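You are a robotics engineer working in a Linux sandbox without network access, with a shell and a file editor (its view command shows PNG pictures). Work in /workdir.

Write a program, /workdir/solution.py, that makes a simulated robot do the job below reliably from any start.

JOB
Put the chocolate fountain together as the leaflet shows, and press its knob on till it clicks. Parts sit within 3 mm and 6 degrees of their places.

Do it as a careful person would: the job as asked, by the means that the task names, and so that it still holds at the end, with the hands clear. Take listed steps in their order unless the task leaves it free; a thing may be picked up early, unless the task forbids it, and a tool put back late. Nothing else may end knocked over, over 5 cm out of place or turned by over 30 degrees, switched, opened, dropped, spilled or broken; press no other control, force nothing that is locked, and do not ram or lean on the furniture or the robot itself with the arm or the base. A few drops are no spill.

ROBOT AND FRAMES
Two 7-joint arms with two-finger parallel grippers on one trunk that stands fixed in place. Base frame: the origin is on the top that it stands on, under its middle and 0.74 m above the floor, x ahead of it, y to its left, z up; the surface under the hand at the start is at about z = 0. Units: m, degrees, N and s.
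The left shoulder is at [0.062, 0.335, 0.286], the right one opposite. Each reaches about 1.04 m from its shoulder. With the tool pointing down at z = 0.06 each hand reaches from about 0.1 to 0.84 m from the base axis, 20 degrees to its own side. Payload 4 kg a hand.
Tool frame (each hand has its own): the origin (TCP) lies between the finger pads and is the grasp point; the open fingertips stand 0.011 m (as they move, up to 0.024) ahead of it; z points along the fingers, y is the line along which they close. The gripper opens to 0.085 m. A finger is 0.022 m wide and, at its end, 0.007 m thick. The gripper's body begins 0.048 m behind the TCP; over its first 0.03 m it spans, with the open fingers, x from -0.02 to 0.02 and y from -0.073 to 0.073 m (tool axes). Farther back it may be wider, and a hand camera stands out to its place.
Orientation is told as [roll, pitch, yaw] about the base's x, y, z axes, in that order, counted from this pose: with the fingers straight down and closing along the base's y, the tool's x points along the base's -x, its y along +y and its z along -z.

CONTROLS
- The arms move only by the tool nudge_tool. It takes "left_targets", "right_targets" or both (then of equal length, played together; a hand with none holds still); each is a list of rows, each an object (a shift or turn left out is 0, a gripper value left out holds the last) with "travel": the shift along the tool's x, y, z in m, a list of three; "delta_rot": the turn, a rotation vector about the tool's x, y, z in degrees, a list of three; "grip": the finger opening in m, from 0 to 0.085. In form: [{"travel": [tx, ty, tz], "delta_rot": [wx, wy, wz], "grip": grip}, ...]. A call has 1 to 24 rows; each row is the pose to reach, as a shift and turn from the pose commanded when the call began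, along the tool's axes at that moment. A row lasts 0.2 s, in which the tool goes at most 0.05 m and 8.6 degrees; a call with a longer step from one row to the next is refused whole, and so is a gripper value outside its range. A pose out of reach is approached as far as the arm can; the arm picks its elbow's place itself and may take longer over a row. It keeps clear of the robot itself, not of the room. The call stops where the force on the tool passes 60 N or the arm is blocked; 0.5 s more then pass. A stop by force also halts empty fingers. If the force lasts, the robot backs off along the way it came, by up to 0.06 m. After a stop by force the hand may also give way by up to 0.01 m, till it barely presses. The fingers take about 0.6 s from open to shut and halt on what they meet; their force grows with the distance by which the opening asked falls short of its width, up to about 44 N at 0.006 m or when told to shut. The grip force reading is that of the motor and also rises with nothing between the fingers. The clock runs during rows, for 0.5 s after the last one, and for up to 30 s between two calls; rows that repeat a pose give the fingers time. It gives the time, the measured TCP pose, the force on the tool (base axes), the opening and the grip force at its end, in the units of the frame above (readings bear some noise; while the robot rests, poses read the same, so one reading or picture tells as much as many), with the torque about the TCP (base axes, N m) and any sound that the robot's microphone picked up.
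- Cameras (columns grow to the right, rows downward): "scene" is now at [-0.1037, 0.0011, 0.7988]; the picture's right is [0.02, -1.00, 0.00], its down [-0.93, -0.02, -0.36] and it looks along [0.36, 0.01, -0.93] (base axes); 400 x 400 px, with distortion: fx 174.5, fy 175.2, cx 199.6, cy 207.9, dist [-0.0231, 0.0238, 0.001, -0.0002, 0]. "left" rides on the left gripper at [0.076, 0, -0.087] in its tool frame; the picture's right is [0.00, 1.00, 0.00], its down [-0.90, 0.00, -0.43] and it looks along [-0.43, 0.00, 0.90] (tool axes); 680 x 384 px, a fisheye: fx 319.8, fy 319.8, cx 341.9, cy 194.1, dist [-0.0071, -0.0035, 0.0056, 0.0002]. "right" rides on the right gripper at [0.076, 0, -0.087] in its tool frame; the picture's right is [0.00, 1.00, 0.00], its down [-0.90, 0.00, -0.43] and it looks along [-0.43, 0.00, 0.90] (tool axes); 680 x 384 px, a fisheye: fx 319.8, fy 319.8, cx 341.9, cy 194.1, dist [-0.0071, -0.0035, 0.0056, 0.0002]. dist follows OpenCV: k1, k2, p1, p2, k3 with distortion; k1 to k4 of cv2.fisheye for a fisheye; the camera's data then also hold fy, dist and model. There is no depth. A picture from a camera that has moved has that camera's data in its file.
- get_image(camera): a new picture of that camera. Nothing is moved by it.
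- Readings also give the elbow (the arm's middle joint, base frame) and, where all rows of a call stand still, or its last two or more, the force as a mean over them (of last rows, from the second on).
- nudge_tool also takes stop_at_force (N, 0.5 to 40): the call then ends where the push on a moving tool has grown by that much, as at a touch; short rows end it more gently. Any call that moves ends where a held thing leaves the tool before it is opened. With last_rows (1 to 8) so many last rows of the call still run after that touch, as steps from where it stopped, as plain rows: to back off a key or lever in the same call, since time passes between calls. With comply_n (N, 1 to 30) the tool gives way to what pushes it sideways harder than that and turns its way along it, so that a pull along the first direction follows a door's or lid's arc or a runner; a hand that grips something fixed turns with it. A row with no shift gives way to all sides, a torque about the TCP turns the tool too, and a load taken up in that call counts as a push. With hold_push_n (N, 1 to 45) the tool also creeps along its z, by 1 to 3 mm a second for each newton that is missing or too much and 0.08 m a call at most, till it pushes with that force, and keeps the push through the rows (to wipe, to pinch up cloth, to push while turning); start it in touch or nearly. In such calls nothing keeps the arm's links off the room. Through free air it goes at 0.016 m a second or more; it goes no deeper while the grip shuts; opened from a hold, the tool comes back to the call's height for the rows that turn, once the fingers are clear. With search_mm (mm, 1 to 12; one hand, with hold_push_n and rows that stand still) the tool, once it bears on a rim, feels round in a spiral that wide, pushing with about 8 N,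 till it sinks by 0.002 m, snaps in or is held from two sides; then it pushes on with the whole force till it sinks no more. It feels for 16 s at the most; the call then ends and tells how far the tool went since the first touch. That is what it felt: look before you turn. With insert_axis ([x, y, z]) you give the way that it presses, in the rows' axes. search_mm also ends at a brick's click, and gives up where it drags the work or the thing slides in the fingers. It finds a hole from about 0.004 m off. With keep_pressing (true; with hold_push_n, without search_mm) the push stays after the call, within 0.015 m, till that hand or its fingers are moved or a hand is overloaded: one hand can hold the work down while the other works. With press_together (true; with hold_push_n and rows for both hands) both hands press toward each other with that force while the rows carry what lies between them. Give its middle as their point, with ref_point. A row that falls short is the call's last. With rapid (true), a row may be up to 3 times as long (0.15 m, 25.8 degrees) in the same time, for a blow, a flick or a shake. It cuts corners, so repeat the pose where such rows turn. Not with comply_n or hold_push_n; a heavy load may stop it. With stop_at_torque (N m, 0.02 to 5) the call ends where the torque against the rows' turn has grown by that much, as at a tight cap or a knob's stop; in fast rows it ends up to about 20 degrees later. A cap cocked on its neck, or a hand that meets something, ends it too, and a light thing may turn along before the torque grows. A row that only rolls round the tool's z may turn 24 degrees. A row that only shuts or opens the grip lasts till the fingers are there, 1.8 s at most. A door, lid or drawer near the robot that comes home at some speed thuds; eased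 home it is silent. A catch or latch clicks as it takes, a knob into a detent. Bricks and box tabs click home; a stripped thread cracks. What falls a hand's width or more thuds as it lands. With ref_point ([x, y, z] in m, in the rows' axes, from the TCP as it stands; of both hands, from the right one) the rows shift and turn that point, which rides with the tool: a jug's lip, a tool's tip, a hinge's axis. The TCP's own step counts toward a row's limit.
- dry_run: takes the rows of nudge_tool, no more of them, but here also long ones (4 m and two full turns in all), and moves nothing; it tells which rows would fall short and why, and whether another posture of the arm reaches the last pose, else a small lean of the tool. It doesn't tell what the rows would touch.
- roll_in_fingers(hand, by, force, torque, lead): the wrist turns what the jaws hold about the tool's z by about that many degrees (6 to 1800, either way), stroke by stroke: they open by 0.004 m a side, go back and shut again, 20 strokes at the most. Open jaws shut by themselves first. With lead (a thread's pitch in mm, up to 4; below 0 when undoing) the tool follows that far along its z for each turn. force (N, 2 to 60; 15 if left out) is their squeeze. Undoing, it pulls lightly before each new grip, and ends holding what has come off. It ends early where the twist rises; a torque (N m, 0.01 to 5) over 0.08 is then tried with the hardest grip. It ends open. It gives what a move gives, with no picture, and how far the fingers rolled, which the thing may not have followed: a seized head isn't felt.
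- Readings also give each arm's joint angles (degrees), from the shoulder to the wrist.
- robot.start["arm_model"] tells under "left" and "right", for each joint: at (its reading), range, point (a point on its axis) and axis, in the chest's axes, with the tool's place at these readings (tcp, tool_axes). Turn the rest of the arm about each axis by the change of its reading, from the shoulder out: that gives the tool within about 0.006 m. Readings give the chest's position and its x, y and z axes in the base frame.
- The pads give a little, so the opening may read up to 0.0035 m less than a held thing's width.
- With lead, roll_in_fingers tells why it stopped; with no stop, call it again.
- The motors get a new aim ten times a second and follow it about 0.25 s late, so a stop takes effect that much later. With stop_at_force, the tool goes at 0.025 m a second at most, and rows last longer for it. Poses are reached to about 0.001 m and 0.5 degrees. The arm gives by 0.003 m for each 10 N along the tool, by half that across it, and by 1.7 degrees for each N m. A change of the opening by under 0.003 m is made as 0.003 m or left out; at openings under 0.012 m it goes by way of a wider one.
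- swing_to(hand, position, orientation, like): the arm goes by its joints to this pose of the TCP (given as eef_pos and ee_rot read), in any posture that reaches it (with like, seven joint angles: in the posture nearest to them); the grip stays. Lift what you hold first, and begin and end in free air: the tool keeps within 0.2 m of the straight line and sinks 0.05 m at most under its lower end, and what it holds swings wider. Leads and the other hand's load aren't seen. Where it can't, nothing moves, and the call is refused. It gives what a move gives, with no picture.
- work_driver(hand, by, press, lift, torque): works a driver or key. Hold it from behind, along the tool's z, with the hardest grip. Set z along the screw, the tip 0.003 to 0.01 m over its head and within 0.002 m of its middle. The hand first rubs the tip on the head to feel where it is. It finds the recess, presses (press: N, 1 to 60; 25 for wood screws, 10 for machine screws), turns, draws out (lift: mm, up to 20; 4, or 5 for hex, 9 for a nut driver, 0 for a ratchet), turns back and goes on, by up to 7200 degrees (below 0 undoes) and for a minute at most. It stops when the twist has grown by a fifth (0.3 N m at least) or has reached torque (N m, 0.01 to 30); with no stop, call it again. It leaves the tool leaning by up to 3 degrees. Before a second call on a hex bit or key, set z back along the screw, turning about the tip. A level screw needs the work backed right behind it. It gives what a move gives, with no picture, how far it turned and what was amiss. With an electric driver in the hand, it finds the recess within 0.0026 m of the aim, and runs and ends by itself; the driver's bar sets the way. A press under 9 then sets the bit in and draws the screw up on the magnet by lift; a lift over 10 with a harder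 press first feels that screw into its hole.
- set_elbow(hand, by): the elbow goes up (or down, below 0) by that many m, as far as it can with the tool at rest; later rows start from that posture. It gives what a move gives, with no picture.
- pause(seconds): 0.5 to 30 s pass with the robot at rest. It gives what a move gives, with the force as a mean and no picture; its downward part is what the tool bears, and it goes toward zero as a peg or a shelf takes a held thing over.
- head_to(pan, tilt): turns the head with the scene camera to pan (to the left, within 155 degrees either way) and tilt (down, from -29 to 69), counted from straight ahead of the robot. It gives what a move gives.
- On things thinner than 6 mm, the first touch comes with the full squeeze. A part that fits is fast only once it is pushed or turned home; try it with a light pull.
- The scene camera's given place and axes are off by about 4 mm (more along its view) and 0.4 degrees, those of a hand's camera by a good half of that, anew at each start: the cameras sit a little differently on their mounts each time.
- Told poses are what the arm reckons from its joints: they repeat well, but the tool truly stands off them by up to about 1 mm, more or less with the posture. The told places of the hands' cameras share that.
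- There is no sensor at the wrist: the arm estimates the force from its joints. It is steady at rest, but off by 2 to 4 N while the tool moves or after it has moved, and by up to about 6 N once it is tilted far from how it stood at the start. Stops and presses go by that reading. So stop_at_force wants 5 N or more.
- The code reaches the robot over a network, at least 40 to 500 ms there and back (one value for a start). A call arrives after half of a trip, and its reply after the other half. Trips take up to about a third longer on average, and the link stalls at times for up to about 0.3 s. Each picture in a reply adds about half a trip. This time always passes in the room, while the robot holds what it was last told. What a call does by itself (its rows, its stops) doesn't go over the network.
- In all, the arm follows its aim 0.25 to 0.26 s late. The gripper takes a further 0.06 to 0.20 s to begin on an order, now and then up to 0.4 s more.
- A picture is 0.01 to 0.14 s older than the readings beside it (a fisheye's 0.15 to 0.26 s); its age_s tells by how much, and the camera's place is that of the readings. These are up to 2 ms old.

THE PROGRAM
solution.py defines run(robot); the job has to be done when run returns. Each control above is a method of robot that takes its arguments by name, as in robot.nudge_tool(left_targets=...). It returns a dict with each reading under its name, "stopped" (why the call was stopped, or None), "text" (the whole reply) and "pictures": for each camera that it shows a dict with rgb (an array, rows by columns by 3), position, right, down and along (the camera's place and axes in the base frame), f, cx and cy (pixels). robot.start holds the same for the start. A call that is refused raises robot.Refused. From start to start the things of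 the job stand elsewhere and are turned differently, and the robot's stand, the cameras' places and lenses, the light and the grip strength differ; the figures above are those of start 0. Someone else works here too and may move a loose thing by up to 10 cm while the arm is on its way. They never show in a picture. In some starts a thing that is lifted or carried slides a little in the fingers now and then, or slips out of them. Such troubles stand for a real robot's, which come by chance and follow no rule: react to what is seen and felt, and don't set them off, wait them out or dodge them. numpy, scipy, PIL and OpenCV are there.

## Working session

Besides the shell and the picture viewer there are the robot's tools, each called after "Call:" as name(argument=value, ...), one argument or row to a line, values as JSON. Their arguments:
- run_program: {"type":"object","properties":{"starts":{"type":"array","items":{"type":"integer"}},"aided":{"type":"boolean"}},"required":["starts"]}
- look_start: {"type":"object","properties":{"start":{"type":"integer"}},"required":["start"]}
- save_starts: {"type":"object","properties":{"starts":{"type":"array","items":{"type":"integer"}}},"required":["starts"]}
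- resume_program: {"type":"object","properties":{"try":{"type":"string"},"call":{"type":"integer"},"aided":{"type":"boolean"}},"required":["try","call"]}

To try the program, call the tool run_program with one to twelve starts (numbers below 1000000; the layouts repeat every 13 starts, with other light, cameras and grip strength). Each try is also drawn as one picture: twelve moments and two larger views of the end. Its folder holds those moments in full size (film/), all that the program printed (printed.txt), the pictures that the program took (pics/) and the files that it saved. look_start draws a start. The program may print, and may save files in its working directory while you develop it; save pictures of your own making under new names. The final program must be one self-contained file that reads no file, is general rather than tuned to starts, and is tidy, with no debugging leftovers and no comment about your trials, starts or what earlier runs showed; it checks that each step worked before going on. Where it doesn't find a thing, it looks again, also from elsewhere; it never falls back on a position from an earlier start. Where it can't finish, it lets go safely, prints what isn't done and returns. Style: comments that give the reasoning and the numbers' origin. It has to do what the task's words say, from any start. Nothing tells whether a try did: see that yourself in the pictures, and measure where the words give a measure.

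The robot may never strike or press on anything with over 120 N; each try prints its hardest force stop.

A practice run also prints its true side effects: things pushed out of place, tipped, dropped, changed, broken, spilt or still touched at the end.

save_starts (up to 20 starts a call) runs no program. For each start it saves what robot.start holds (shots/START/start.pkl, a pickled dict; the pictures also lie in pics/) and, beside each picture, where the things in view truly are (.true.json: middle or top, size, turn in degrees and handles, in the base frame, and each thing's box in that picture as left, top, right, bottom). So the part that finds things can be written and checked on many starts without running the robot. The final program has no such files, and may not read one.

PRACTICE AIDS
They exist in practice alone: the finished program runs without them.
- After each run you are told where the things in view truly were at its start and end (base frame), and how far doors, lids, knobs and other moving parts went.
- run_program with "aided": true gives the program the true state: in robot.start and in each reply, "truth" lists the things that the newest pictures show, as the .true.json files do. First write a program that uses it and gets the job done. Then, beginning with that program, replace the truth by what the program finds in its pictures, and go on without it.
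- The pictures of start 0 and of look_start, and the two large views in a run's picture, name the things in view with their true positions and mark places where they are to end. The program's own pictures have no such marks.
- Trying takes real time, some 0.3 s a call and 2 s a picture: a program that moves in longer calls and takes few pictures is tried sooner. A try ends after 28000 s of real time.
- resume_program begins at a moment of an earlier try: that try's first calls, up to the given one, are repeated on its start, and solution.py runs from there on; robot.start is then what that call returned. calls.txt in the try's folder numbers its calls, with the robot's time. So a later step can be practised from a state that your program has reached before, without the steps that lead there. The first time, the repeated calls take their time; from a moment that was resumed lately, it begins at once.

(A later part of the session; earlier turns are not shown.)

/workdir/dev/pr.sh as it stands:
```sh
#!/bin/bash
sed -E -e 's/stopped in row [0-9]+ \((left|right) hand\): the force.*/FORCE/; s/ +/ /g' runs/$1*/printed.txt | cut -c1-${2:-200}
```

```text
truly, at the end (base frame, m): chocolate fountain base middle [0.201, 0.015, 0.056], turned -85.0 degrees; fountain basin middle [0.201, 0.016, 0.096], turned 160.0 degrees; auger middle [0.201, 0.015, 0.189], turned -91.0 degrees; fountain column middle [0.201, 0.015, 0.179], turned -93.0 degrees; spacer ring middle [0.202, 0.015, 0.169], turned -117.0 degrees; large tier middle [0.202, 0.015, 0.14], turned -90.0 degrees; spacer ring middle [0.201, 0.015, 0.123], turned -100.0 degrees; middle tier middle [0.202, 0.016, 0.186], turned -109.0 degrees; spacer ring middle [0.202, 0.016, 0.215], turned 173.0 degrees; small tier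 middle [0.202, 0.016, 0.232], turned -148.0 degrees; fountain crown middle [0.201, 0.016, 0.264], turned -130.0 degrees; auger knob middle [0.201, 0.015, 0.284], turned -131.0 degrees; basin board middle [0.235, 0.302, 0.018], turned -90.0 degrees; tiers board middle [0.235, -0.278, 0.005], turned -90.0 degrees; yellow t-shirt middle [0.513, 0.391, 0.032], its own corners (two of the hem, then the upper outer ends) [[0.434, 0.387, 0.001], [0.506, 0.395, 0.001], [0.562, 0.293, 0.001], [0.459, 0.468, 0.001]], the middle of its top edge [0.597, 0.369, 0.005], 21% lying open; checked napkin middle [0.498, -0.354, 0.022], its own corners [[0.587, -0.297, 0.001], [0.525, -0.405, 0.001], [0.519, -0.43, 0.001], [0.391, -0.235, 0.001]], 26% lying open
                                                                                                                                                                                                                                                                                                                                                                                                                                                                                                                                                                                                                                                                                                                                                                                                                                                                                                                                                                                                                                                                                                                                                                                                                                                                                                                                                                                                                                                                                                                                                                                                                                                                                                              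                                                                                                                                                                                                                                                                                                                                                                                                                                                                                                                                                                                                                                                                                                                                                                                                                                                                                    .

start 7: the program ran to its end; ended at 502 s after 280 calls; force stops 0; side effects: none; picture: runs/008_start7/film.png
truly, at the start (base frame, m): chocolate fountain base middle [0.204, 0.018, 0.056], turned -113.0 degrees; orange seal ring middle [0.155, 0.197, 0.015], turned -90.0 degrees; fountain basin middle [0.235, 0.352, 0.026], turned -90.0 degrees; auger middle [0.305, 0.197, 0.105], turned -90.0 degrees; fountain column middle [0.23, 0.197, 0.095], turned -90.0 degrees; spacer ring middle [0.155, -0.153, 0.021], turned -90.0 degrees; large tier middle [0.283, -0.188, 0.028], turned -90.0 degrees; spacer ring middle [0.155, -0.219, 0.021], turned -90.0 degrees; middle tier middle [0.295, -0.318, 0.028], turned -90.0 degrees; spacer ring middle [0.155, -0.285, 0.021], turned -90.0 degrees; small tier middle [0.227, -0.39, 0.028], turned -90.0 degrees; fountain crown middle [0.155, -0.353, 0.024],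 turned -90.0 degrees; auger knob middle [0.21, -0.288, 0.022], turned -90.0 degrees; leaflet middle [0.525, 0.017, 0.133], turned -89.0 degrees; tiers board middle [0.235, -0.278, 0.005], turned -90.0 degrees; checked napkin middle [0.498, -0.354, 0.022], its own corners [[0.587, -0.296, 0.001], [0.525, -0.405, 0.001], [0.519, -0.43, 0.001], [0.391, -0.235, 0.001]], 26% lying open
truly, at the end (base frame, m): chocolate fountain base middle [0.204, 0.018, 0.056], turned -113.0 degrees; fountain basin middle [0.204, 0.018, 0.096], turned -61.0 degrees; auger middle [0.203, 0.018, 0.189], turned -90.0 degrees; fountain column middle [0.205, 0.019, 0.179], turned -90.0 degrees; spacer ring middle [0.204, 0.019, 0.169], turned -119.0 degrees; large tier middle [0.205, 0.019, 0.14], turned -90.0 degrees; spacer ring middle [0.205, 0.019, 0.123], turned -110.0 degrees; middle tier middle [0.205, 0.018, 0.186], turned -109.0 degrees; spacer ring middle [0.205, 0.019, 0.215], turned 171.0 degrees; small tier middle [0.204, 0.019, 0.232], turned -160.0 degrees; fountain crown middle [0.204, 0.018, 0.264], turned -119.0 degrees; auger knob middle [0.203, 0.018, 0.284], turned -151.0 degrees; basin board middle [0.235, 0.302, 0.018], turned -90.0 degrees; tiers board middle [0.235, -0.278, 0.005], turned -90.0 degrees; yellow t-shirt middle [0.513, 0.391, 0.032], its own corners (two of the hem, then the upper outer ends) [[0.434, 0.387, 0.001], [0.506, 0.395, 0.001], [0.562, 0.293, 0.001], [0.458, 0.468, 0.001]], the middle of its top edge [0.597, 0.369, 0.005], 21% lying open; checked napkin middle [0.498, -0.354, 0.022], its own corners [[0.587, -0.296, 0.001], [0.525, -0.405, 0.001], [0.519, -0.43, 0.001], [0.391, -0.235, 0.001]], 26% lying open
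                                                                                                                                                                                                                                                                                                                                                                                                                                                                                                                                                                                                                                                                                                                                                                                                                                                                                                                                                                                                                                                                                                                                                                                                                                                                                                                                                                                                                                                                                                                                                                                                                                                                                                                                                                                                                                                                                                                                                                                                                                                                                                                                                                                                                                                                                                                                                                                                                                                                                                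                                                                                                  .

start 9: the program ran to its end; ended at 420 s after 300 calls; force stops 0; side effects: none; picture: runs/008_start9/film.png
truly, at the start (base frame, m): chocolate fountain base middle [0.211, 0.002, 0.056], turned -83.0 degrees; orange seal ring middle [0.155, 0.197, 0.015], turned -90.0 degrees; fountain basin middle [0.235, 0.352, 0.026], turned -90.0 degrees; auger middle [0.305, 0.197, 0.105], turned -90.0 degrees; fountain column middle [0.23, 0.197, 0.095], turned -90.0 degrees; spacer ring middle [0.155, -0.153, 0.021], turned -90.0 degrees; large tier middle [0.283, -0.188, 0.028], turned -90.0 degrees; spacer ring middle [0.155, -0.219, 0.021], turned -90.0 degrees; middle tier middle [0.295, -0.318, 0.028], turned -90.0 degrees; spacer ring middle [0.155, -0.285, 0.021], turned -90.0 degrees; small tier middle [0.227, -0.39, 0.028], turned -90.0 degrees; fountain crown middle [0.155, -0.353, 0.024], turned -90.0 degrees; auger knob middle [0.21, -0.288, 0.022], turned -90.0 degrees; leaflet middle [0.521, 0.035, 0.133], turned -94.0 degrees; checked napkin middle [0.498, -0.354, 0.022], its own corners [[0.587, -0.297, 0.001], [0.525, -0.405, 0.001], [0.519, -0.43, 0.001], [0.391, -0.235, 0.001]], 26% lying open; tiers board middle [0.235, -0.278, 0.005], turned -90.0 degrees
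truly, at the end (base frame, m): chocolate fountain base middle [0.211, 0.002, 0.056], turned -83.0 degrees; fountain basin middle [0.211, 0.002, 0.096], turned -100.0 degrees; auger middle [0.212, 0.002, 0.189], turned -90.0 degrees; fountain column middle [0.211, 0.002, 0.179], turned -77.0 degrees; spacer ring middle [0.211, 0.001, 0.169], turned -110.0 degrees; large tier middle [0.21, 0.002, 0.14], turned -90.0 degrees; spacer ring middle [0.211, 0.002, 0.123], turned -110.0 degrees; middle tier middle [0.211, 0.001, 0.186], turned -134.0 degrees; spacer ring middle [0.211, 0.001, 0.215], turned 160.0 degrees; small tier middle [0.211, 0.001, 0.232], turned -150.0 degrees; fountain crown middle [0.211, 0.002, 0.264], turned -140.0 degrees; auger knob middle [0.212, 0.002, 0.284], turned -141.0 degrees; basin board middle [0.235, 0.302, 0.018], turned -90.0 degrees; tiers board middle [0.235, -0.278, 0.005], turned -90.0 degrees; yellow t-shirt middle [0.513, 0.391, 0.032], its own corners (two of the hem, then the upper outer ends) [[0.434, 0.387, 0.001], [0.506, 0.395, 0.001], [0.562, 0.293, 0.001], [0.459, 0.468, 0.001]], the middle of its top edge [0.597, 0.369, 0.005], 21% lying open; checked napkin middle [0.498, -0.354, 0.022], its own corners [[0.587, -0.297, 0.001], [0.525, -0.405, 0.001], [0.519, -0.43, 0.001], [0.391, -0.235, 0.001]], 26% lying open
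                                                                                                                                                                                                                                                                                                                                                                                                                                                                                                                                                                                                                                                                                                                                                                                                                                                                                                                                                                                                                                                                                                                                                                                                                                                                                                                                                                                                                                                                                                                                                                                                                                                                                                                                                                                                                                                                                                                                                                                                                                                                                                                                                                                                                                                                                                                                                                                                                                                                                                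                                                                                                  .

start 10: the program ran to its end; ended at 455 s after 285 calls; force stops 0; side effects: none; picture: runs/008_start10/film.png
truly, at the start (base frame, m): chocolate fountain base middle [0.191, -0.003, 0.056], turned -77.0 degrees; orange seal ring middle [0.155, 0.197, 0.015], turned -90.0 degrees; fountain basin middle [0.235, 0.352, 0.026], turned -90.0 degrees; auger middle [0.305, 0.197, 0.105], turned -90.0 degrees; fountain column middle [0.23, 0.197, 0.095], turned -90.0 degrees; spacer ring middle [0.155, -0.153, 0.021], turned -90.0 degrees; large tier middle [0.283, -0.188, 0.028], turned -90.0 degrees; spacer ring middle [0.155, -0.219, 0.021], turned -90.0 degrees; middle tier middle [0.295, -0.318, 0.028], turned -90.0 degrees; spacer ring middle [0.155, -0.285, 0.021], turned -90.0 degrees; small tier middle [0.227, -0.39, 0.028], turned -90.0 degrees; fountain crown middle [0.155, -0.353, 0.024], turned -90.0 degrees; auger knob middle [0.21, -0.288, 0.022], turned -90.0 degrees; leaflet middle [0.547, -0.015, 0.133], turned -88.0 degrees; tiers board middle [0.235, -0.278, 0.005], turned -90.0 degrees; checked napkin middle [0.498, -0.354, 0.022], its own corners [[0.587, -0.296, 0.001], [0.525, -0.405, 0.001], [0.519, -0.43, 0.001], [0.391, -0.235, 0.001]], 26% lying open
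truly, at the end (base frame, m): chocolate fountain base middle [0.191, -0.003, 0.056], turned -77.0 degrees; fountain basin middle [0.191, -0.003, 0.096], turned -80.0 degrees; auger middle [0.191, -0.003, 0.189], turned -91.0 degrees; fountain column middle [0.191, -0.003, 0.179], turned -90.0 degrees; spacer ring middle [0.191, -0.003, 0.169], turned -120.0 degrees; large tier middle [0.19, -0.003, 0.14], turned -94.0 degrees; spacer ring middle [0.19, -0.003, 0.123], turned -100.0 degrees; middle tier middle [0.19, -0.003, 0.186], turned -100.0 degrees; spacer ring middle [0.191, -0.003, 0.215], turned 171.0 degrees; small tier middle [0.191, -0.003, 0.232], turned -150.0 degrees; fountain crown middle [0.191, -0.003, 0.264], turned -130.0 degrees; auger knob middle [0.191, -0.003, 0.284], turned -120.0 degrees; basin board middle [0.235, 0.302, 0.018], turned -90.0 degrees; tiers board middle [0.235, -0.278, 0.005], turned -90.0 degrees; yellow t-shirt middle [0.513, 0.391, 0.032], its own corners (two of the hem, then the upper outer ends) [[0.434, 0.387, 0.001], [0.506, 0.395, 0.001], [0.562, 0.293, 0.001], [0.458, 0.468, 0.001]], the middle of its top edge [0.597, 0.369, 0.005], 21% lying open; checked napkin middle [0.498, -0.354, 0.022], its own corners [[0.587, -0.296, 0.001], [0.525, -0.405, 0.001], [0.519, -0.43, 0.001], [0.391, -0.235, 0.001]], 26% lying open
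                                                                                                                                                                                                                                                                                                                                                                                                                                                                                                                                                                                                                                                                                                                                                                                                                                                                                                                                                                                                                                                                                                                                                                                                                                                                                                                                                                                                                                                                                                                                                                                                                                                                                                                                                                                                                                                                                                                                                                                                                                                                                                                                                                                                                                                                                                                                                                                                                                                                                                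                                                                                                  .

start 11: the program ran to its end; ended at 448 s after 286 calls; force stops 0; side effects: none; picture: runs/008_start11/film.png
truly, at the start (base frame, m): chocolate fountain base middle [0.218, 0.014, 0.056], turned -92.0 degrees; orange seal ring middle [0.155, 0.197, 0.015], turned -90.0 degrees; fountain basin middle [0.235, 0.352, 0.026], turned -90.0 degrees; auger middle [0.305, 0.197, 0.105], turned -90.0 degrees; fountain column middle [0.23, 0.197, 0.095], turned -90.0 degrees; spacer ring middle [0.155, -0.153, 0.021], turned -90.0 degrees; large tier middle [0.283, -0.188, 0.028], turned -90.0 degrees; spacer ring middle [0.155, -0.219, 0.021], turned -90.0 degrees; middle tier middle [0.295, -0.318, 0.028], turned -90.0 degrees; spacer ring middle [0.155, -0.285, 0.021], turned -90.0 degrees; small tier middle [0.227, -0.39, 0.028], turned -90.0 degrees; fountain crown middle [0.155, -0.353, 0.024], turned -90.0 degrees; auger knob middle [0.21, -0.288, 0.022], turned -90.0 degrees; leaflet middle [0.523, 0.023, 0.133], turned -87.0 degrees; checked napkin middle [0.498, -0.354, 0.022], its own corners [[0.587, -0.296, 0.001], [0.525, -0.405, 0.001], [0.519, -0.43, 0.001], [0.391, -0.235, 0.001]], 26% lying open; tiers board middle [0.235, -0.278, 0.005], turned -90.0 degrees
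truly, at the end (base frame, m): chocolate fountain base middle [0.218, 0.014, 0.056], turned -92.0 degrees; fountain basin middle [0.218, 0.014, 0.096], turned -180.0 degrees; auger middle [0.218, 0.014, 0.189], turned -90.0 degrees; fountain column middle [0.218, 0.014, 0.179], turned -90.0 degrees; spacer ring middle [0.218, 0.015, 0.169], turned -120.0 degrees; large tier middle [0.218, 0.014, 0.14], turned -100.0 degrees; spacer ring middle [0.218, 0.015, 0.123], turned -110.0 degrees; middle tier middle [0.218, 0.015, 0.186], turned -110.0 degrees; spacer ring middle [0.219, 0.015, 0.215], turned -175.0 degrees; small tier middle [0.218, 0.014, 0.232], turned -160.0 degrees; fountain crown middle [0.218, 0.014, 0.264], turned -140.0 degrees; auger knob middle [0.218, 0.014, 0.284], turned -130.0 degrees; basin board middle [0.235, 0.302, 0.018], turned -90.0 degrees; tiers board middle [0.235, -0.278, 0.005], turned -90.0 degrees; yellow t-shirt middle [0.513, 0.391, 0.032], its own corners (two of the hem, then the upper outer ends) [[0.434, 0.387, 0.001], [0.506, 0.395, 0.001], [0.562, 0.293, 0.001], [0.458, 0.468, 0.001]], the middle of its top edge [0.597, 0.369, 0.005], 21% lying open; checked napkin middle [0.498, -0.354, 0.022], its own corners [[0.587, -0.296, 0.001], [0.525, -0.405, 0.001], [0.519, -0.43, 0.001], [0.391, -0.235, 0.001]], 26% lying open
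                                                                                                                                                                                                                                                                                                                                                                                                                                                                                                                                                                                                                                                                                                                                                                                                                                                                                                                                                                                                                                                                                                                                                                                                                                                                                                                                                                                                                                                                                                                                                                                                                                                                                                                                                                                                                                                                                                                                                                                                                                                                                                                                                                                                                                                                                                                                                                                                                                                                                                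                                                                                                  .

start 12: the program ran to its end; ended at 427 s after 278 calls; force stops 0; side effects: none; picture: runs/008_start12/film.png
truly, at the start (base frame, m): chocolate fountain base middle [0.186, 0.019, 0.056], turned -90.0 degrees; orange seal ring middle [0.155, 0.197, 0.015], turned -90.0 degrees; fountain basin middle [0.235, 0.352, 0.026], turned -90.0 degrees; auger middle [0.305, 0.197, 0.105], turned -90.0 degrees; fountain column middle [0.23, 0.197, 0.095], turned -90.0 degrees; spacer ring middle [0.155, -0.153, 0.021], turned -90.0 degrees; large tier middle [0.283, -0.188, 0.028], turned -90.0 degrees; spacer ring middle [0.155, -0.219, 0.021], turned -90.0 degrees; middle tier middle [0.295, -0.318, 0.028], turned -90.0 degrees; spacer ring middle [0.155, -0.285, 0.021], turned -90.0 degrees; small tier middle [0.227, -0.39, 0.028], turned -90.0 degrees; fountain crown middle [0.155, -0.353, 0.024], turned -90.0 degrees; auger knob middle [0.21, -0.288, 0.022], turned -90.0 degrees; leaflet middle [0.538, 0.023, 0.133], turned -84.0 degrees; checked napkin middle [0.498, -0.354, 0.022], its own corners [[0.587, -0.297, 0.001], [0.525, -0.405, 0.001], [0.519, -0.43, 0.001], [0.391, -0.235, 0.001]], 26% lying open; tiers board middle [0.235, -0.278, 0.005], turned -90.0 degrees
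truly, at the end (base frame, m): chocolate fountain base middle [0.186, 0.019, 0.056], turned -90.0 degrees; fountain basin middle [0.186, 0.019, 0.096], turned -100.0 degrees; auger middle [0.186, 0.018, 0.189], turned -91.0 degrees; fountain column middle [0.186, 0.019, 0.179], turned -87.0 degrees; spacer ring middle [0.186, 0.019, 0.169], turned -113.0 degrees; large tier middle [0.186, 0.02, 0.14], turned -90.0 degrees; spacer ring middle [0.186, 0.02, 0.123], turned -100.0 degrees; middle tier middle [0.186, 0.019, 0.186], turned -110.0 degrees; spacer ring middle [0.186, 0.019, 0.215], turned 173.0 degrees; small tier middle [0.186, 0.02, 0.232], turned -160.0 degrees; fountain crown middle [0.186, 0.02, 0.264], turned -130.0 degrees; auger knob middle [0.186, 0.018, 0.284], turned -132.0 degrees; basin board middle [0.235, 0.302, 0.018], turned -90.0 degrees; tiers board middle [0.235, -0.278, 0.005], turned -90.0 degrees; yellow t-shirt middle [0.513, 0.391, 0.032], its own corners (two of the hem, then the upper outer ends) [[0.434, 0.387, 0.001], [0.506, 0.395, 0.001], [0.562, 0.293, 0.001], [0.459, 0.468, 0.001]], the middle of its top edge [0.597, 0.369, 0.005], 21% lying open; checked napkin middle [0.498, -0.354, 0.022], its own corners [[0.587, -0.297, 0.001], [0.525, -0.405, 0.001], [0.519, -0.43, 0.001], [0.391, -0.235, 0.001]], 26% lying open
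                                                                                                                                                                                                                                                                                                                                                                                                                                                                                                                                                                                                                                                                                                                                                                                                                                                                                                                                                                                                                                                                                                                                                                                                                                                                                                                                                                                                                                                                                                                                                                                                                                                                                                                                                                                                                                                                                                                                                                                                                                                                                                                                                                                                                                                                                                                                                                                                                                                                                                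                                                                                                  .

start 13: the program ran to its end; ended at 462 s after 278 calls; force stops 0; side effects: none; picture: runs/008_start13/film.png
truly, at the start (base frame, m): chocolate fountain base middle [0.225, 0.023, 0.056], turned -108.0 degrees; orange seal ring middle [0.155, 0.197, 0.015], turned -90.0 degrees; fountain basin middle [0.235, 0.352, 0.026], turned -90.0 degrees; auger middle [0.305, 0.197, 0.105], turned -90.0 degrees; fountain column middle [0.23, 0.197, 0.095], turned -90.0 degrees; spacer ring middle [0.155, -0.153, 0.021], turned -90.0 degrees; large tier middle [0.283, -0.188, 0.028], turned -90.0 degrees; spacer ring middle [0.155, -0.219, 0.021], turned -90.0 degrees; middle tier middle [0.295, -0.318, 0.028], turned -90.0 degrees; spacer ring middle [0.155, -0.285, 0.021], turned -90.0 degrees; small tier middle [0.227, -0.39, 0.028], turned -90.0 degrees; fountain crown middle [0.155, -0.353, 0.024], turned -90.0 degrees; auger knob middle [0.21, -0.288, 0.022], turned -90.0 degrees; leaflet middle [0.526, 0.033, 0.133], turned -84.0 degrees; checked napkin middle [0.498, -0.354, 0.022], its own corners [[0.587, -0.297, 0.001], [0.525, -0.405, 0.001], [0.519, -0.43, 0.001], [0.391, -0.235, 0.001]], 26% lying open; tiers board middle [0.235, -0.278, 0.005], turned -90.0 degrees
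truly, at the end (base frame, m): chocolate fountain base middle [0.225, 0.023, 0.056], turned -108.0 degrees; fountain basin middle [0.225, 0.023, 0.096], turned 170.0 degrees; auger middle [0.225, 0.023, 0.189], turned -91.0 degrees; fountain column middle [0.225, 0.023, 0.179], turned -90.0 degrees; spacer ring middle [0.225, 0.024, 0.169], turned -130.0 degrees; large tier middle [0.225, 0.023, 0.14], turned -100.0 degrees; spacer ring middle [0.225, 0.023, 0.123], turned -106.0 degrees; middle tier middle [0.225, 0.023, 0.186], turned -104.0 degrees; spacer ring middle [0.225, 0.023, 0.215], turned 160.0 degrees; small tier middle [0.224, 0.023, 0.232], turned -160.0 degrees; fountain crown middle [0.225, 0.024, 0.264], turned -140.0 degrees; auger knob middle [0.225, 0.023, 0.284], turned -131.0 degrees; basin board middle [0.235, 0.302, 0.018], turned -90.0 degrees; tiers board middle [0.235, -0.278, 0.005], turned -90.0 degrees; yellow t-shirt middle [0.513, 0.391, 0.032], its own corners (two of the hem, then the upper outer ends) [[0.434, 0.387, 0.001], [0.506, 0.395, 0.001], [0.562, 0.293, 0.001], [0.459, 0.468, 0.001]], the middle of its top edge [0.597, 0.369, 0.005], 21% lying open; checked napkin middle [0.498, -0.354, 0.022], its own corners [[0.587, -0.297, 0.001], [0.525, -0.405, 0.001], [0.519, -0.43, 0.001], [0.391, -0.235, 0.001]], 26% lying open
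                                                                                                                                                                                                                                                                                                                                                                                                                                                                                                                                                                                                                                                                                                                                                                                                                                                                                                                                                                                                                                                                                                                                                                                                                                                                                                                                                                                                                                                                                                                                                                                                                                                                                                                                                                                                                                                                                                                                                                                                                                                                                                                                                                                                                                                                                                                                                                                                                                                                                                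                                                                                                  .

start 14: the program ran to its end; ended at 509 s after 271 calls; force stops 0; side effects: none; picture: runs/008_start14/film.png
truly, at the start (base frame, m): chocolate fountain base middle [0.204, -0.008, 0.056], turned -105.0 degrees; orange seal ring middle [0.155, 0.197, 0.015], turned -90.0 degrees; fountain basin middle [0.235, 0.352, 0.026], turned -90.0 degrees; auger middle [0.305, 0.197, 0.105], turned -90.0 degrees; fountain column middle [0.23, 0.197, 0.095], turned -90.0 degrees; spacer ring middle [0.155, -0.153, 0.021], turned -90.0 degrees; large tier middle [0.283, -0.188, 0.028], turned -90.0 degrees; spacer ring middle [0.155, -0.219, 0.021], turned -90.0 degrees; middle tier middle [0.295, -0.318, 0.028], turned -90.0 degrees; spacer ring middle [0.155, -0.285, 0.021], turned -90.0 degrees; small tier middle [0.227, -0.39, 0.028], turned -90.0 degrees; fountain crown middle [0.155, -0.353, 0.024], turned -90.0 degrees; auger knob middle [0.21, -0.288, 0.022], turned -90.0 degrees; leaflet middle [0.526, 0.029, 0.133], turned -87.0 degrees; checked napkin middle [0.498, -0.354, 0.022], its own corners [[0.587, -0.297, 0.001], [0.525, -0.405, 0.001], [0.519, -0.43, 0.001], [0.391, -0.235, 0.001]], 26% lying open; tiers board middle [0.235, -0.278, 0.005], turned -90.0 degrees
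truly, at the end (base frame, m): chocolate fountain base middle [0.204, -0.008, 0.056], turned -105.0 degrees; fountain basin middle [0.204, -0.009, 0.096], turned -80.0 degrees; auger middle [0.204, -0.009, 0.189], turned -91.0 degrees; fountain column middle [0.204, -0.008, 0.179], turned -87.0 degrees; spacer ring middle [0.204, -0.007, 0.169], turned -110.0 degrees; large tier middle [0.204, -0.008, 0.14], turned -90.0 degrees; spacer ring middle [0.204, -0.007, 0.123], turned -110.0 degrees; middle tier middle [0.204, -0.008, 0.186], turned -110.0 degrees; spacer ring middle [0.204, -0.008, 0.215], turned 170.0 degrees; small tier middle [0.204, -0.007, 0.232], turned -150.0 degrees; fountain crown middle [0.204, -0.009, 0.264], turned -135.0 degrees; auger knob middle [0.204, -0.009, 0.284], turned -141.0 degrees; basin board middle [0.235, 0.302, 0.018], turned -90.0 degrees; tiers board middle [0.235, -0.278, 0.005], turned -90.0 degrees; yellow t-shirt middle [0.513, 0.391, 0.032], its own corners (two of the hem, then the upper outer ends) [[0.434, 0.387, 0.001], [0.506, 0.395, 0.001], [0.562, 0.293, 0.001], [0.459, 0.468, 0.001]], the middle of its top edge [0.597, 0.369, 0.005], 21% lying open; checked napkin middle [0.498, -0.354, 0.022], its own corners [[0.587, -0.297, 0.001], [0.525, -0.405, 0.001], [0.519, -0.43, 0.001], [0.391, -0.235, 0.001]], 26% lying open
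                                                                                                                                                                                                                                                                                                                                                                                                                                                                                                                                                                                                                                                                                                                                                                                                                                                                                                                                                                                                                                                                                                                                                                                                                                                                                                                                                                                                                                                                                                                                                                                                                                                                                                                                                                                                                                                                                                                                                                                                                                                                                                                                                                                                                                                                                                                                                                                                                                                                                                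                                                                                                  .

start 15: the program ran to its end; ended at 408 s after 270 calls; force stops 0; side effects: none; picture: runs/008_start15/film.png
truly, at the start (base frame, m): chocolate fountain base middle [0.217, 0.015, 0.056], turned -113.0 degrees; orange seal ring middle [0.155, 0.197, 0.015], turned -90.0 degrees; fountain basin middle [0.235, 0.352, 0.026], turned -90.0 degrees; auger middle [0.305, 0.197, 0.105], turned -90.0 degrees; fountain column middle [0.23, 0.197, 0.095], turned -90.0 degrees; spacer ring middle [0.155, -0.153, 0.021], turned -90.0 degrees; large tier middle [0.283, -0.188, 0.028], turned -90.0 degrees; spacer ring middle [0.155, -0.219, 0.021], turned -90.0 degrees; middle tier middle [0.295, -0.318, 0.028], turned -90.0 degrees; spacer ring middle [0.155, -0.285, 0.021], turned -90.0 degrees; small tier middle [0.227, -0.39, 0.028], turned -90.0 degrees; fountain crown middle [0.155, -0.353, 0.024], turned -90.0 degrees; auger knob middle [0.21, -0.288, 0.022], turned -90.0 degrees; leaflet middle [0.553, -0.003, 0.133], turned -88.0 degrees; checked napkin middle [0.498, -0.354, 0.022], its own corners [[0.587, -0.296, 0.001], [0.525, -0.405, 0.001], [0.519, -0.43, 0.001], [0.391, -0.235, 0.001]], 26% lying open; tiers board middle [0.235, -0.278, 0.005], turned -90.0 degrees
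truly, at the end (base frame, m): chocolate fountain base middle [0.217, 0.015, 0.056], turned -113.0 degrees; fountain basin middle [0.217, 0.015, 0.096], turned -180.0 degrees; auger middle [0.217, 0.015, 0.189], turned -90.0 degrees; fountain column middle [0.217, 0.015, 0.179], turned -89.0 degrees; spacer ring middle [0.217, 0.015, 0.169], turned -120.0 degrees; large tier middle [0.217, 0.015, 0.14], turned -100.0 degrees; spacer ring middle [0.216, 0.015, 0.123], turned -111.0 degrees; middle tier middle [0.217, 0.015, 0.186], turned -110.0 degrees; spacer ring middle [0.217, 0.015, 0.215], turned 160.0 degrees; small tier middle [0.217, 0.015, 0.232], turned -160.0 degrees; fountain crown middle [0.217, 0.016, 0.264], turned -140.0 degrees; auger knob middle [0.217, 0.015, 0.284], turned -130.0 degrees; basin board middle [0.235, 0.302, 0.018], turned -90.0 degrees; tiers board middle [0.235, -0.278, 0.005], turned -90.0 degrees; yellow t-shirt middle [0.513, 0.391, 0.032], its own corners (two of the hem, then the upper outer ends) [[0.434, 0.387, 0.001], [0.506, 0.395, 0.001], [0.562, 0.293, 0.001], [0.458, 0.468, 0.001]], the middle of its top edge [0.597, 0.369, 0.005], 21% lying open; checked napkin middle [0.498, -0.354, 0.022], its own corners [[0.587, -0.296, 0.001], [0.525, -0.405, 0.001], [0.519, -0.43, 0.001], [0.391, -0.235, 0.001]], 26% lying open
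                                                                                                                                                                                                                                                                                                                                                                                                                                                                                                                                                                                                                                                                                                                                                                                                                                                                                                                                                                                                                                                                                                                                                                                                                                                                                                                                                                                                                                                                                                                                                                                                                                                                                                                                                                                                                                                                                                                                                                                                                                                                                                                                                                                                                                                                                                                                                                                                                                                                                                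                                                                                                  .

start 16: the program ran to its end; ended at 489 s after 302 calls; force stops 0; side effects: none; picture: runs/008_start16/film.png
truly, at the start (base frame, m): chocolate fountain base middle [0.201, 0.028, 0.056], turned -75.0 degrees; orange seal ring middle [0.155, 0.197, 0.015], turned -90.0 degrees; fountain basin middle [0.235, 0.352, 0.026], turned -90.0 degrees; auger middle [0.305, 0.197, 0.105], turned -90.0 degrees; fountain column middle [0.23, 0.197, 0.095], turned -90.0 degrees; spacer ring middle [0.155, -0.153, 0.021], turned -90.0 degrees; large tier middle [0.283, -0.188, 0.028], turned -90.0 degrees; spacer ring middle [0.155, -0.219, 0.021], turned -90.0 degrees; middle tier middle [0.295, -0.318, 0.028], turned -90.0 degrees; spacer ring middle [0.155, -0.285, 0.021], turned -90.0 degrees; small tier middle [0.227, -0.39, 0.028], turned -90.0 degrees; fountain crown middle [0.155, -0.353, 0.024], turned -90.0 degrees; auger knob middle [0.21, -0.288, 0.022], turned -90.0 degrees; leaflet middle [0.521, 0.021, 0.133], turned -96.0 degrees; tiers board middle [0.235, -0.278, 0.005], turned -90.0 degrees; checked napkin middle [0.498, -0.354, 0.022], its own corners [[0.587, -0.297, 0.001], [0.525, -0.405, 0.001], [0.519, -0.43, 0.001], [0.391, -0.235, 0.001]], 26% lying open
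truly, at the end (base frame, m): chocolate fountain base middle [0.201, 0.028, 0.056], turned -75.0 degrees; fountain basin middle [0.2, 0.028, 0.096], turned 170.0 degrees; auger middle [0.2, 0.029, 0.189], turned -90.0 degrees; fountain column middle [0.201, 0.028, 0.179], turned -89.0 degrees; spacer ring middle [0.201, 0.028, 0.169], turned -120.0 degrees; large tier middle [0.201, 0.028, 0.14], turned -90.0 degrees; spacer ring middle [0.201, 0.028, 0.123], turned -110.0 degrees; middle tier middle [0.201, 0.029, 0.186], turned -111.0 degrees; spacer ring middle [0.201, 0.029, 0.215], turned 168.0 degrees; small tier middle [0.201, 0.029, 0.232], turned -176.0 degrees; fountain crown middle [0.201, 0.029, 0.264], turned -135.0 degrees; auger knob middle [0.205, 0.019, 0.284], turned 6.0 degrees; basin board middle [0.235, 0.302, 0.018], turned -90.0 degrees; tiers board middle [0.235, -0.278, 0.005], turned -90.0 degrees; yellow t-shirt middle [0.513, 0.391, 0.032], its own corners (two of the hem, then the upper outer ends) [[0.434, 0.387, 0.001], [0.506, 0.395, 0.001], [0.562, 0.293, 0.001], [0.459, 0.468, 0.001]], the middle of its top edge [0.597, 0.369, 0.005], 21% lying open; checked napkin middle [0.498, -0.354, 0.022], its own corners [[0.587, -0.297, 0.001], [0.525, -0.405, 0.001], [0.519, -0.43, 0.001], [0.391, -0.235, 0.001]], 26% lying open
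                                                                                                                                                                                                                                                                                                                                                                                                                                                                                                                                                                                                                                                                                                                                                                                                                                                                                                                                                                                                                                                                                                                                                                                                                                                                                                                                                                                                                                                                                                                                                                                                                                                                                                                                                                                                                                                                                                                                                                                                                                                                                                                                                                                                                                                                                                                                                                                                                                                                                                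                                                                                                  .
```

```bash
cd /workdir
for s in 4 5 6 7 9 10 11 12 13 14 15 16; do echo == $s; dev/pr.sh 008_start$s/ 170 2>/dev/null | head -0; sed -E -e 's/stopped in row [0-9]+ \((left|right) hand\): the forc/FORCE/; s/ +/ /g; s/ J \[[^]]*\]//' runs/008_start$s/printed.txt | awk '/merit/{p=$1" "$2; next} {print p":"$0}' | grep -E 'MOVED|LOST|now|held off|short|SWING|lifted|heard|pick|press|jam|search' | grep -vE 'held off \[ ?-?[01]\.[0-9]? +-?[01]\.[0-9]? +-?[01]\.[0-9]? ?\] [01]( |$)|lifted \[ ?-?0\.(001)? +-?0\.(001)? +0.0(3|29|31) ?\] [01]|short -?[01]\.[0-9] .*FORCE $' | cut -c1-150; done
```

```text
== 4
basin left: l down: short 0.4 t133 [219.7 19. 113.3] F [2.4 1.5 2.4] w 0.0408 39.7 FORCEe 
auger left: l down: short 0.4 t166 [219.6 22.7 286.1] F [ 0. -0.5 4.3] w 0.0081 39.2 FORCEe 
column left: l down: short 0.3 t208 [218.6 22.7 262.9] F [-0.8 0.8 1.6] w 0.0313 39.2 FORCEe 
small tier: gate: held off [-0.6 2.1 -0. ] 0 base [0.219 0.023 0. ]
knob right: r press 16 t508 [222.4 16.4 309.2] F [-1.3 -4.3 0.6] w 0.0219 39.7 FORCEe ['heard: snap']
== 5
basin left: l down: short -0.3 t112 [194. 14.7 112.6] F [ 1. 0. -0.4] w 0.0409 28.1 FORCEe 
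auger left: l down: short 0.2 t136 [190.5 12.1 285.9] F [0.1 0.6 5. ] w 0.0081 29.2 FORCEe 
column left: l down: short 0.3 t169 [190.3 11.6 262.9] F [1.1 1. 1.9] w 0.0313 28.7 FORCEe 
spacer right: gate: held off [-1.1 2.2 1. ] 0 base [0.19 0.012 0. ]
spacer right: hover: held off [ 0. -2. -0.] 0
small tier: gate: held off [ 0.2 2.2 -0. ] 0 base [0.19 0.012 0. ]
knob right: hover: held off [ 0. 2. -0.] 1
knob right: r press 16 t412 [194.1 6.9 309.2] F [1.4 1.4 0. ] w 0.0215 28.7 FORCEe ['heard: snap']
== 6
basin left: l down: short 0.6 t116 [203.1 11.1 113.5] F [ 0.9 -0.4 1.1] w 0.0408 41.4 FORCEe 
auger left: l down: short 0.7 t144 [201.1 14.6 286.4] F [-0.7 -0.9 3.2] w 0.008 41.7 FORCEe 
column left: l down: short 0.8 t180 [201.4 14.5 263.4] F [-0.6 0.3 3.2] w 0.032 42.0 FORCEe 
spacer right: gate: held off [ 0.9 -1.5 3. ] 3 base [0.201 0.015 0. ]
spacer right: hover: held off [ 1. 0. -0.] 4
small tier: SWING NOT CLEAR [ -7.8 3. -29.5 112.7 -39.7 75.5 112.1] [-44.9578 40.9824 -47.9276 104.3059 18.9482 88.2033 156.3136] (np.True_, np.True_)
small tier: lifted [ 0.004 -0.002 0. ] 0
small tier: r LOST t381 [ 234.4 -391.4 84.6] F [0.4 0.4 2.1] w 0.0 33.2 stopped in row 2 (right hand): the held 
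small tier: now (array([ 0.231, -0.392, 0.01 ]), 0)
small tier: now (array([ 0.231, -0.392, 0.01 ]), 0)
knob right: r down: short 1.3 t460 [204.8 9.3 310.6] F [ 1.1 1. -0.4] w 0.0216 42.4 FORCE ['heard: snap']
== 7
basin left: l pick t111 [244.9 361.4 61.5] F [0.9 1.2 4.2] w 0.0592 1.0 FORCEe 
basin left: MOVED late [0.235 0.352 0.01 ] [0.247 0.339 0.01 ]
basin left: l down: short 0.3 t144 [205.7 20.1 112.8] F [ 1. 0.2 -2.3] w 0.0399 24.3 FORCEe 
auger left: l down: short 0.7 t173 [204.4 18.2 286.4] F [-0.1 1. 1. ] w 0.008 23.7 FORCEe 
column left: l down: short -0.2 t210 [204.3 17.7 262.4] F [0.4 1. 0.4] w 0.032 23.3 FORCEe 
small tier: SWING NOT CLEAR [ -7.4 3.6 -29.6 112.3 -39.8 75.1 111.9] [-52.3042 49.6659 -64.4151 104.0744 25.8819 93.0939 143.8254] (np.True_, np.True_
knob right: r press 16 t492 [206.2 11.8 309.6] F [-1.1 -0.6 1.2] w 0.0216 23.6 FORCE ['heard: snap']
== 9
basin left: l down: short 0.4 t100 [213.8 5.2 113.3] F [ 1. -0.9 -0.9] w 0.0408 34.3 FORCEe 
auger left: l down: short 0.5 t122 [211.2 2. 286.2] F [-0.8 0.7 1.3] w 0.0079 34.1 FORCEe 
column left: lifted [0. 0. 0.002] 1
column left: l LOST t138 [229.6 197.3 220.3] F [-0.7 0.7 -1.7] w 0.0 25.1 stopped in row 1 (left hand): the held t 
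column left: now (array([0.23 , 0.196, 0.01 ]), 0)
column left: now (array([0.23 , 0.196, 0.01 ]), 0)
column left: l down: short -0.0 t167 [210.8 1.5 262.6] F [ 0.4 0.4 -0.1] w 0.0319 33.8 FORCEe 
middle tier: r LOST t283 [ 259.1 -152.3 289.2] F [-0.5 1.3 -0.4] w 0.0 24.6 stopped in row 7 (right hand): the held ['heard: thud']
middle tier: now (array([ 0.206, -0.206, 0.01 ]), 0)
middle tier: now (array([ 0.206, -0.206, 0.01 ]), 0)
knob right: r down: short 0.6 t415 [213.8 -5. 309.9] F [-0.9 0.3 -0.5] w 0.0216 33.5 FORCE ['heard: snap']
== 10
basin left: l down: short 0.1 t110 [193.5 1. 113. ] F [-1.1 0. -2.6] w 0.0408 32.5 FORCEe 
auger left: l down: short 0.5 t135 [191.1 -3. 286.2] F [-1.4 -0.3 -0.6] w 0.0079 32.6 FORCEe 
column left: l down: short 0.3 t171 [190.5 -3.9 262.9] F [-1.5 1. 0. ] w 0.0319 32.5 FORCEe 
large tier: lifted [ 0. -0.002 0. ] 0
large tier: r LOST t233 [ 287.6 -196.2 82. ] F [1. 2.8 0.4] w 0.0 23.6 stopped in row 1 (right hand): the held 
large tier: now (array([ 0.283, -0.19 , 0.01 ]), 0)
large tier: now (array([ 0.283, -0.19 , 0.01 ]), 0)
small tier: SWING NOT CLEAR [ -9.3 0.5 -27. 115.1 -40.1 77.8 115.8] [-44.9964 40.9709 -47.9417 104.3537 18.9567 88.1859 156.3231] (np.True_, np.True_)
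knob right: r down: short 0.7 t446 [195.2 -8.8 310. ] F [-1.6 1.6 -1.2] w 0.0221 32.8 FORCE ['heard: snap']
== 11
basin left: l down: short 0.2 t113 [220.4 10.5 113.1] F [ 0.8 1.3 -1.1] w 0.0407 24.7 FORCEe 
auger left: l down: short 0.6 t138 [218.7 13.2 286.3] F [0.1 0.4 0.9] w 0.008 24.7 FORCEe 
column left: l down: short -0.2 t172 [218.2 14. 262.4] F [0.3 2.5 0.5] w 0.0313 24.6 FORCEe 
spacer right: r LOST t328 [ 216.4 -130.7 258.8] F [-2.1 -3.1 0.7] w 0.0 18.4 stopped in row 13 (right hand): the held ['heard: thud']
spacer right: now (array([ 0.199, -0.146, 0.01 ]), 0)
spacer right: now (array([ 0.199, -0.146, 0.01 ]), 0)
small tier: SWING NOT CLEAR [ -61.2 24. -102.3 116.6 -17.4 55.3 79.1] [-52.346 49.6721 -64.4031 104.0643 25.925 93.1104 143.8717] (np.True_, np.True_)
knob right: r down: short 0.8 t439 [220.6 7.3 310.1] F [-1.4 -1.3 0.6] w 0.0221 24.8 FORCE ['heard: snap']
== 12
basin left: l down: short 0.4 t107 [189.6 22.1 113.3] F [-2.6 0.9 -2.3] w 0.0406 23.2 FORCEe 
auger left: l down: short 0.1 t132 [186.6 18.4 285.8] F [-1.4 0.7 0. ] w 0.008 23.0 FORCEe 
column left: l down: short 0.5 t164 [185.9 18.6 263.1] F [-1.6 -1.5 -1.1] w 0.0314 22.8 FORCEe 
spacer right: gate: held off [-1.1 1.2 2. ] 0 base [0.186 0.019 0. ]
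spacer right: MOVED late [ 0.155 -0.153 0.01 ] [ 0.25 -0.169 0.01 ]
knob right: r down: short 0.5 t419 [190.5 13.4 309.8] F [ 1.6 0. -2.3] w 0.0218 22.6 FORCE ['heard: snap']
== 13
basin left: l down: short 0.4 t122 [226.4 19.4 113.3] F [-0.5 0.3 -0.4] w 0.0409 27.0 FORCEe 
auger left: l down: short 1.1 t148 [225.4 22.8 286.8] F [0.7 0.4 0.7] w 0.0081 27.1 FORCEe 
column left: l down: short 0.7 t184 [224.8 23.2 263.3] F [-2.1 -0.2 1.4] w 0.0319 27.0 FORCEe 
middle tier: MOVED late [ 0.295 -0.318 0.01 ] [ 0.285 -0.228 0.01 ]
small tier: gate: held off [-0.6 2.1 -0. ] 0 base [0.225 0.023 0. ]
crown right: hover: held off [-1. 2. 1.] 0
knob right: hover: held off [-1. 2. -0.] 1
knob right: r down: short 0.5 t453 [227.7 16.9 309.8] F [-0.7 2. -1.2] w 0.022 26.8 FORCE ['heard: snap']
== 14
basin left: l down: short 0.2 t132 [205.7 -4.2 113.1] F [-1.2 -1.1 -2.7] w 0.0408 23.6 FORCEe 
auger left: gate: held off [-0. -0.3 -2. ] 0 base [ 0.204 -0.008 0. ]
auger left: l down: short -0.2 t162 [204.3 -8.4 287.5] F [-0.6 0.5 1.2] w 0.0081 24.0 FORCEe 
column left: l down: short 1.3 t202 [203.7 -8.5 263.9] F [-0.7 -0.1 2.9] w 0.0321 23.7 FORCEe 
small tier: SWING NOT CLEAR [-10.7 2.3 -27.8 113.4 -38.8 78.2 115.6] [-44.9256 40.9894 -47.9259 104.3425 18.9334 88.1547 156.2757] (np.True_, np.True_
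knob right: r press 16 t500 [208. -14.5 308.9] F [-0.8 0. -1.4] w 0.0216 23.4 FORCE ['heard: snap']
== 15
basin left: l down: short -0.2 t108 [219.2 11.1 112.7] F [-2. 0.8 -0.7] w 0.0408 33.1 FORCEe 
auger left: l down: short 0.7 t132 [217.3 14.2 286.4] F [-1.2 -0.6 0.7] w 0.0081 32.4 FORCEe 
column left: l down: short 0.4 t166 [217.2 14.3 263. ] F [-1.8 0.5 0.9] w 0.0312 33.3 FORCEe 
knob right: r press 16 t399 [220.2 8.4 310.1] F [ 1.2 -1.2 2.9] w 0.0221 33.2 FORCEe ['heard: snap']
== 16
seal right: MOVED late [0.155 0.197 0.01 ] [0.169 0.222 0.01 ]
basin left: l down: short 0.2 t137 [203.3 24.5 113.1] F [-1.9 1.5 2.8] w 0.0407 33.4 FORCEe 
auger left: l down: short 0.2 t162 [201.2 27.8 285.9] F [-1.8 1.1 1.2] w 0.008 33.5 FORCEe 
column left: hover: held off [-2. -1. -0.] 0
column left: l down: short -0.4 t195 [201. 27.8 262.2] F [-1.7 1.7 2.7] w 0.0313 34.1 FORCEe 
small tier: SWING NOT CLEAR [ -6.1 3.9 -30.4 112.1 -40.1 73.7 110.4] [-52.3262 49.674 -64.3974 104.0717 25.9144 93.1009 143.8596] (np.True_, np.True_)
small tier: r LOST t381 [ 233.1 -224.9 231.9] F [-1. -2.9 -2.8] w 0.0 17.4 stopped in row 6 (right hand): the held 
small tier: now (array([ 0.218, -0.28 , 0.01 ]), 0)
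small tier: now (array([ 0.218, -0.28 , 0.01 ]), 0)
knob right: MOVED [ 0.21 -0.288 0.01 ] [ 0.152 -0.298 0.008]
knob right: lifted [0.002 0.001 0.03 ] 84
knob right: gate: held off [ 1.9 -0.8 -0. ] 85 base [0.201 0.028 0. ]
knob right: hover: held off [ 0. -3. -0.] 85
knob right: r down: short 9.4 t464 [203.7 21.2 318.7] F [-1.6 -2.4 -3.2] w 0.0199 33.9 FORCEe 
knob right: jam (array([0.201, 0.026, 0.282]), 89)
knob right: r search t482 [204.4 22. 317.8] F [-1.6 -1.4 5.2] w 0.0199 33.6 ['the right tool went since the first touch: [-0.0003, 0.0003, -0.0003]']
```

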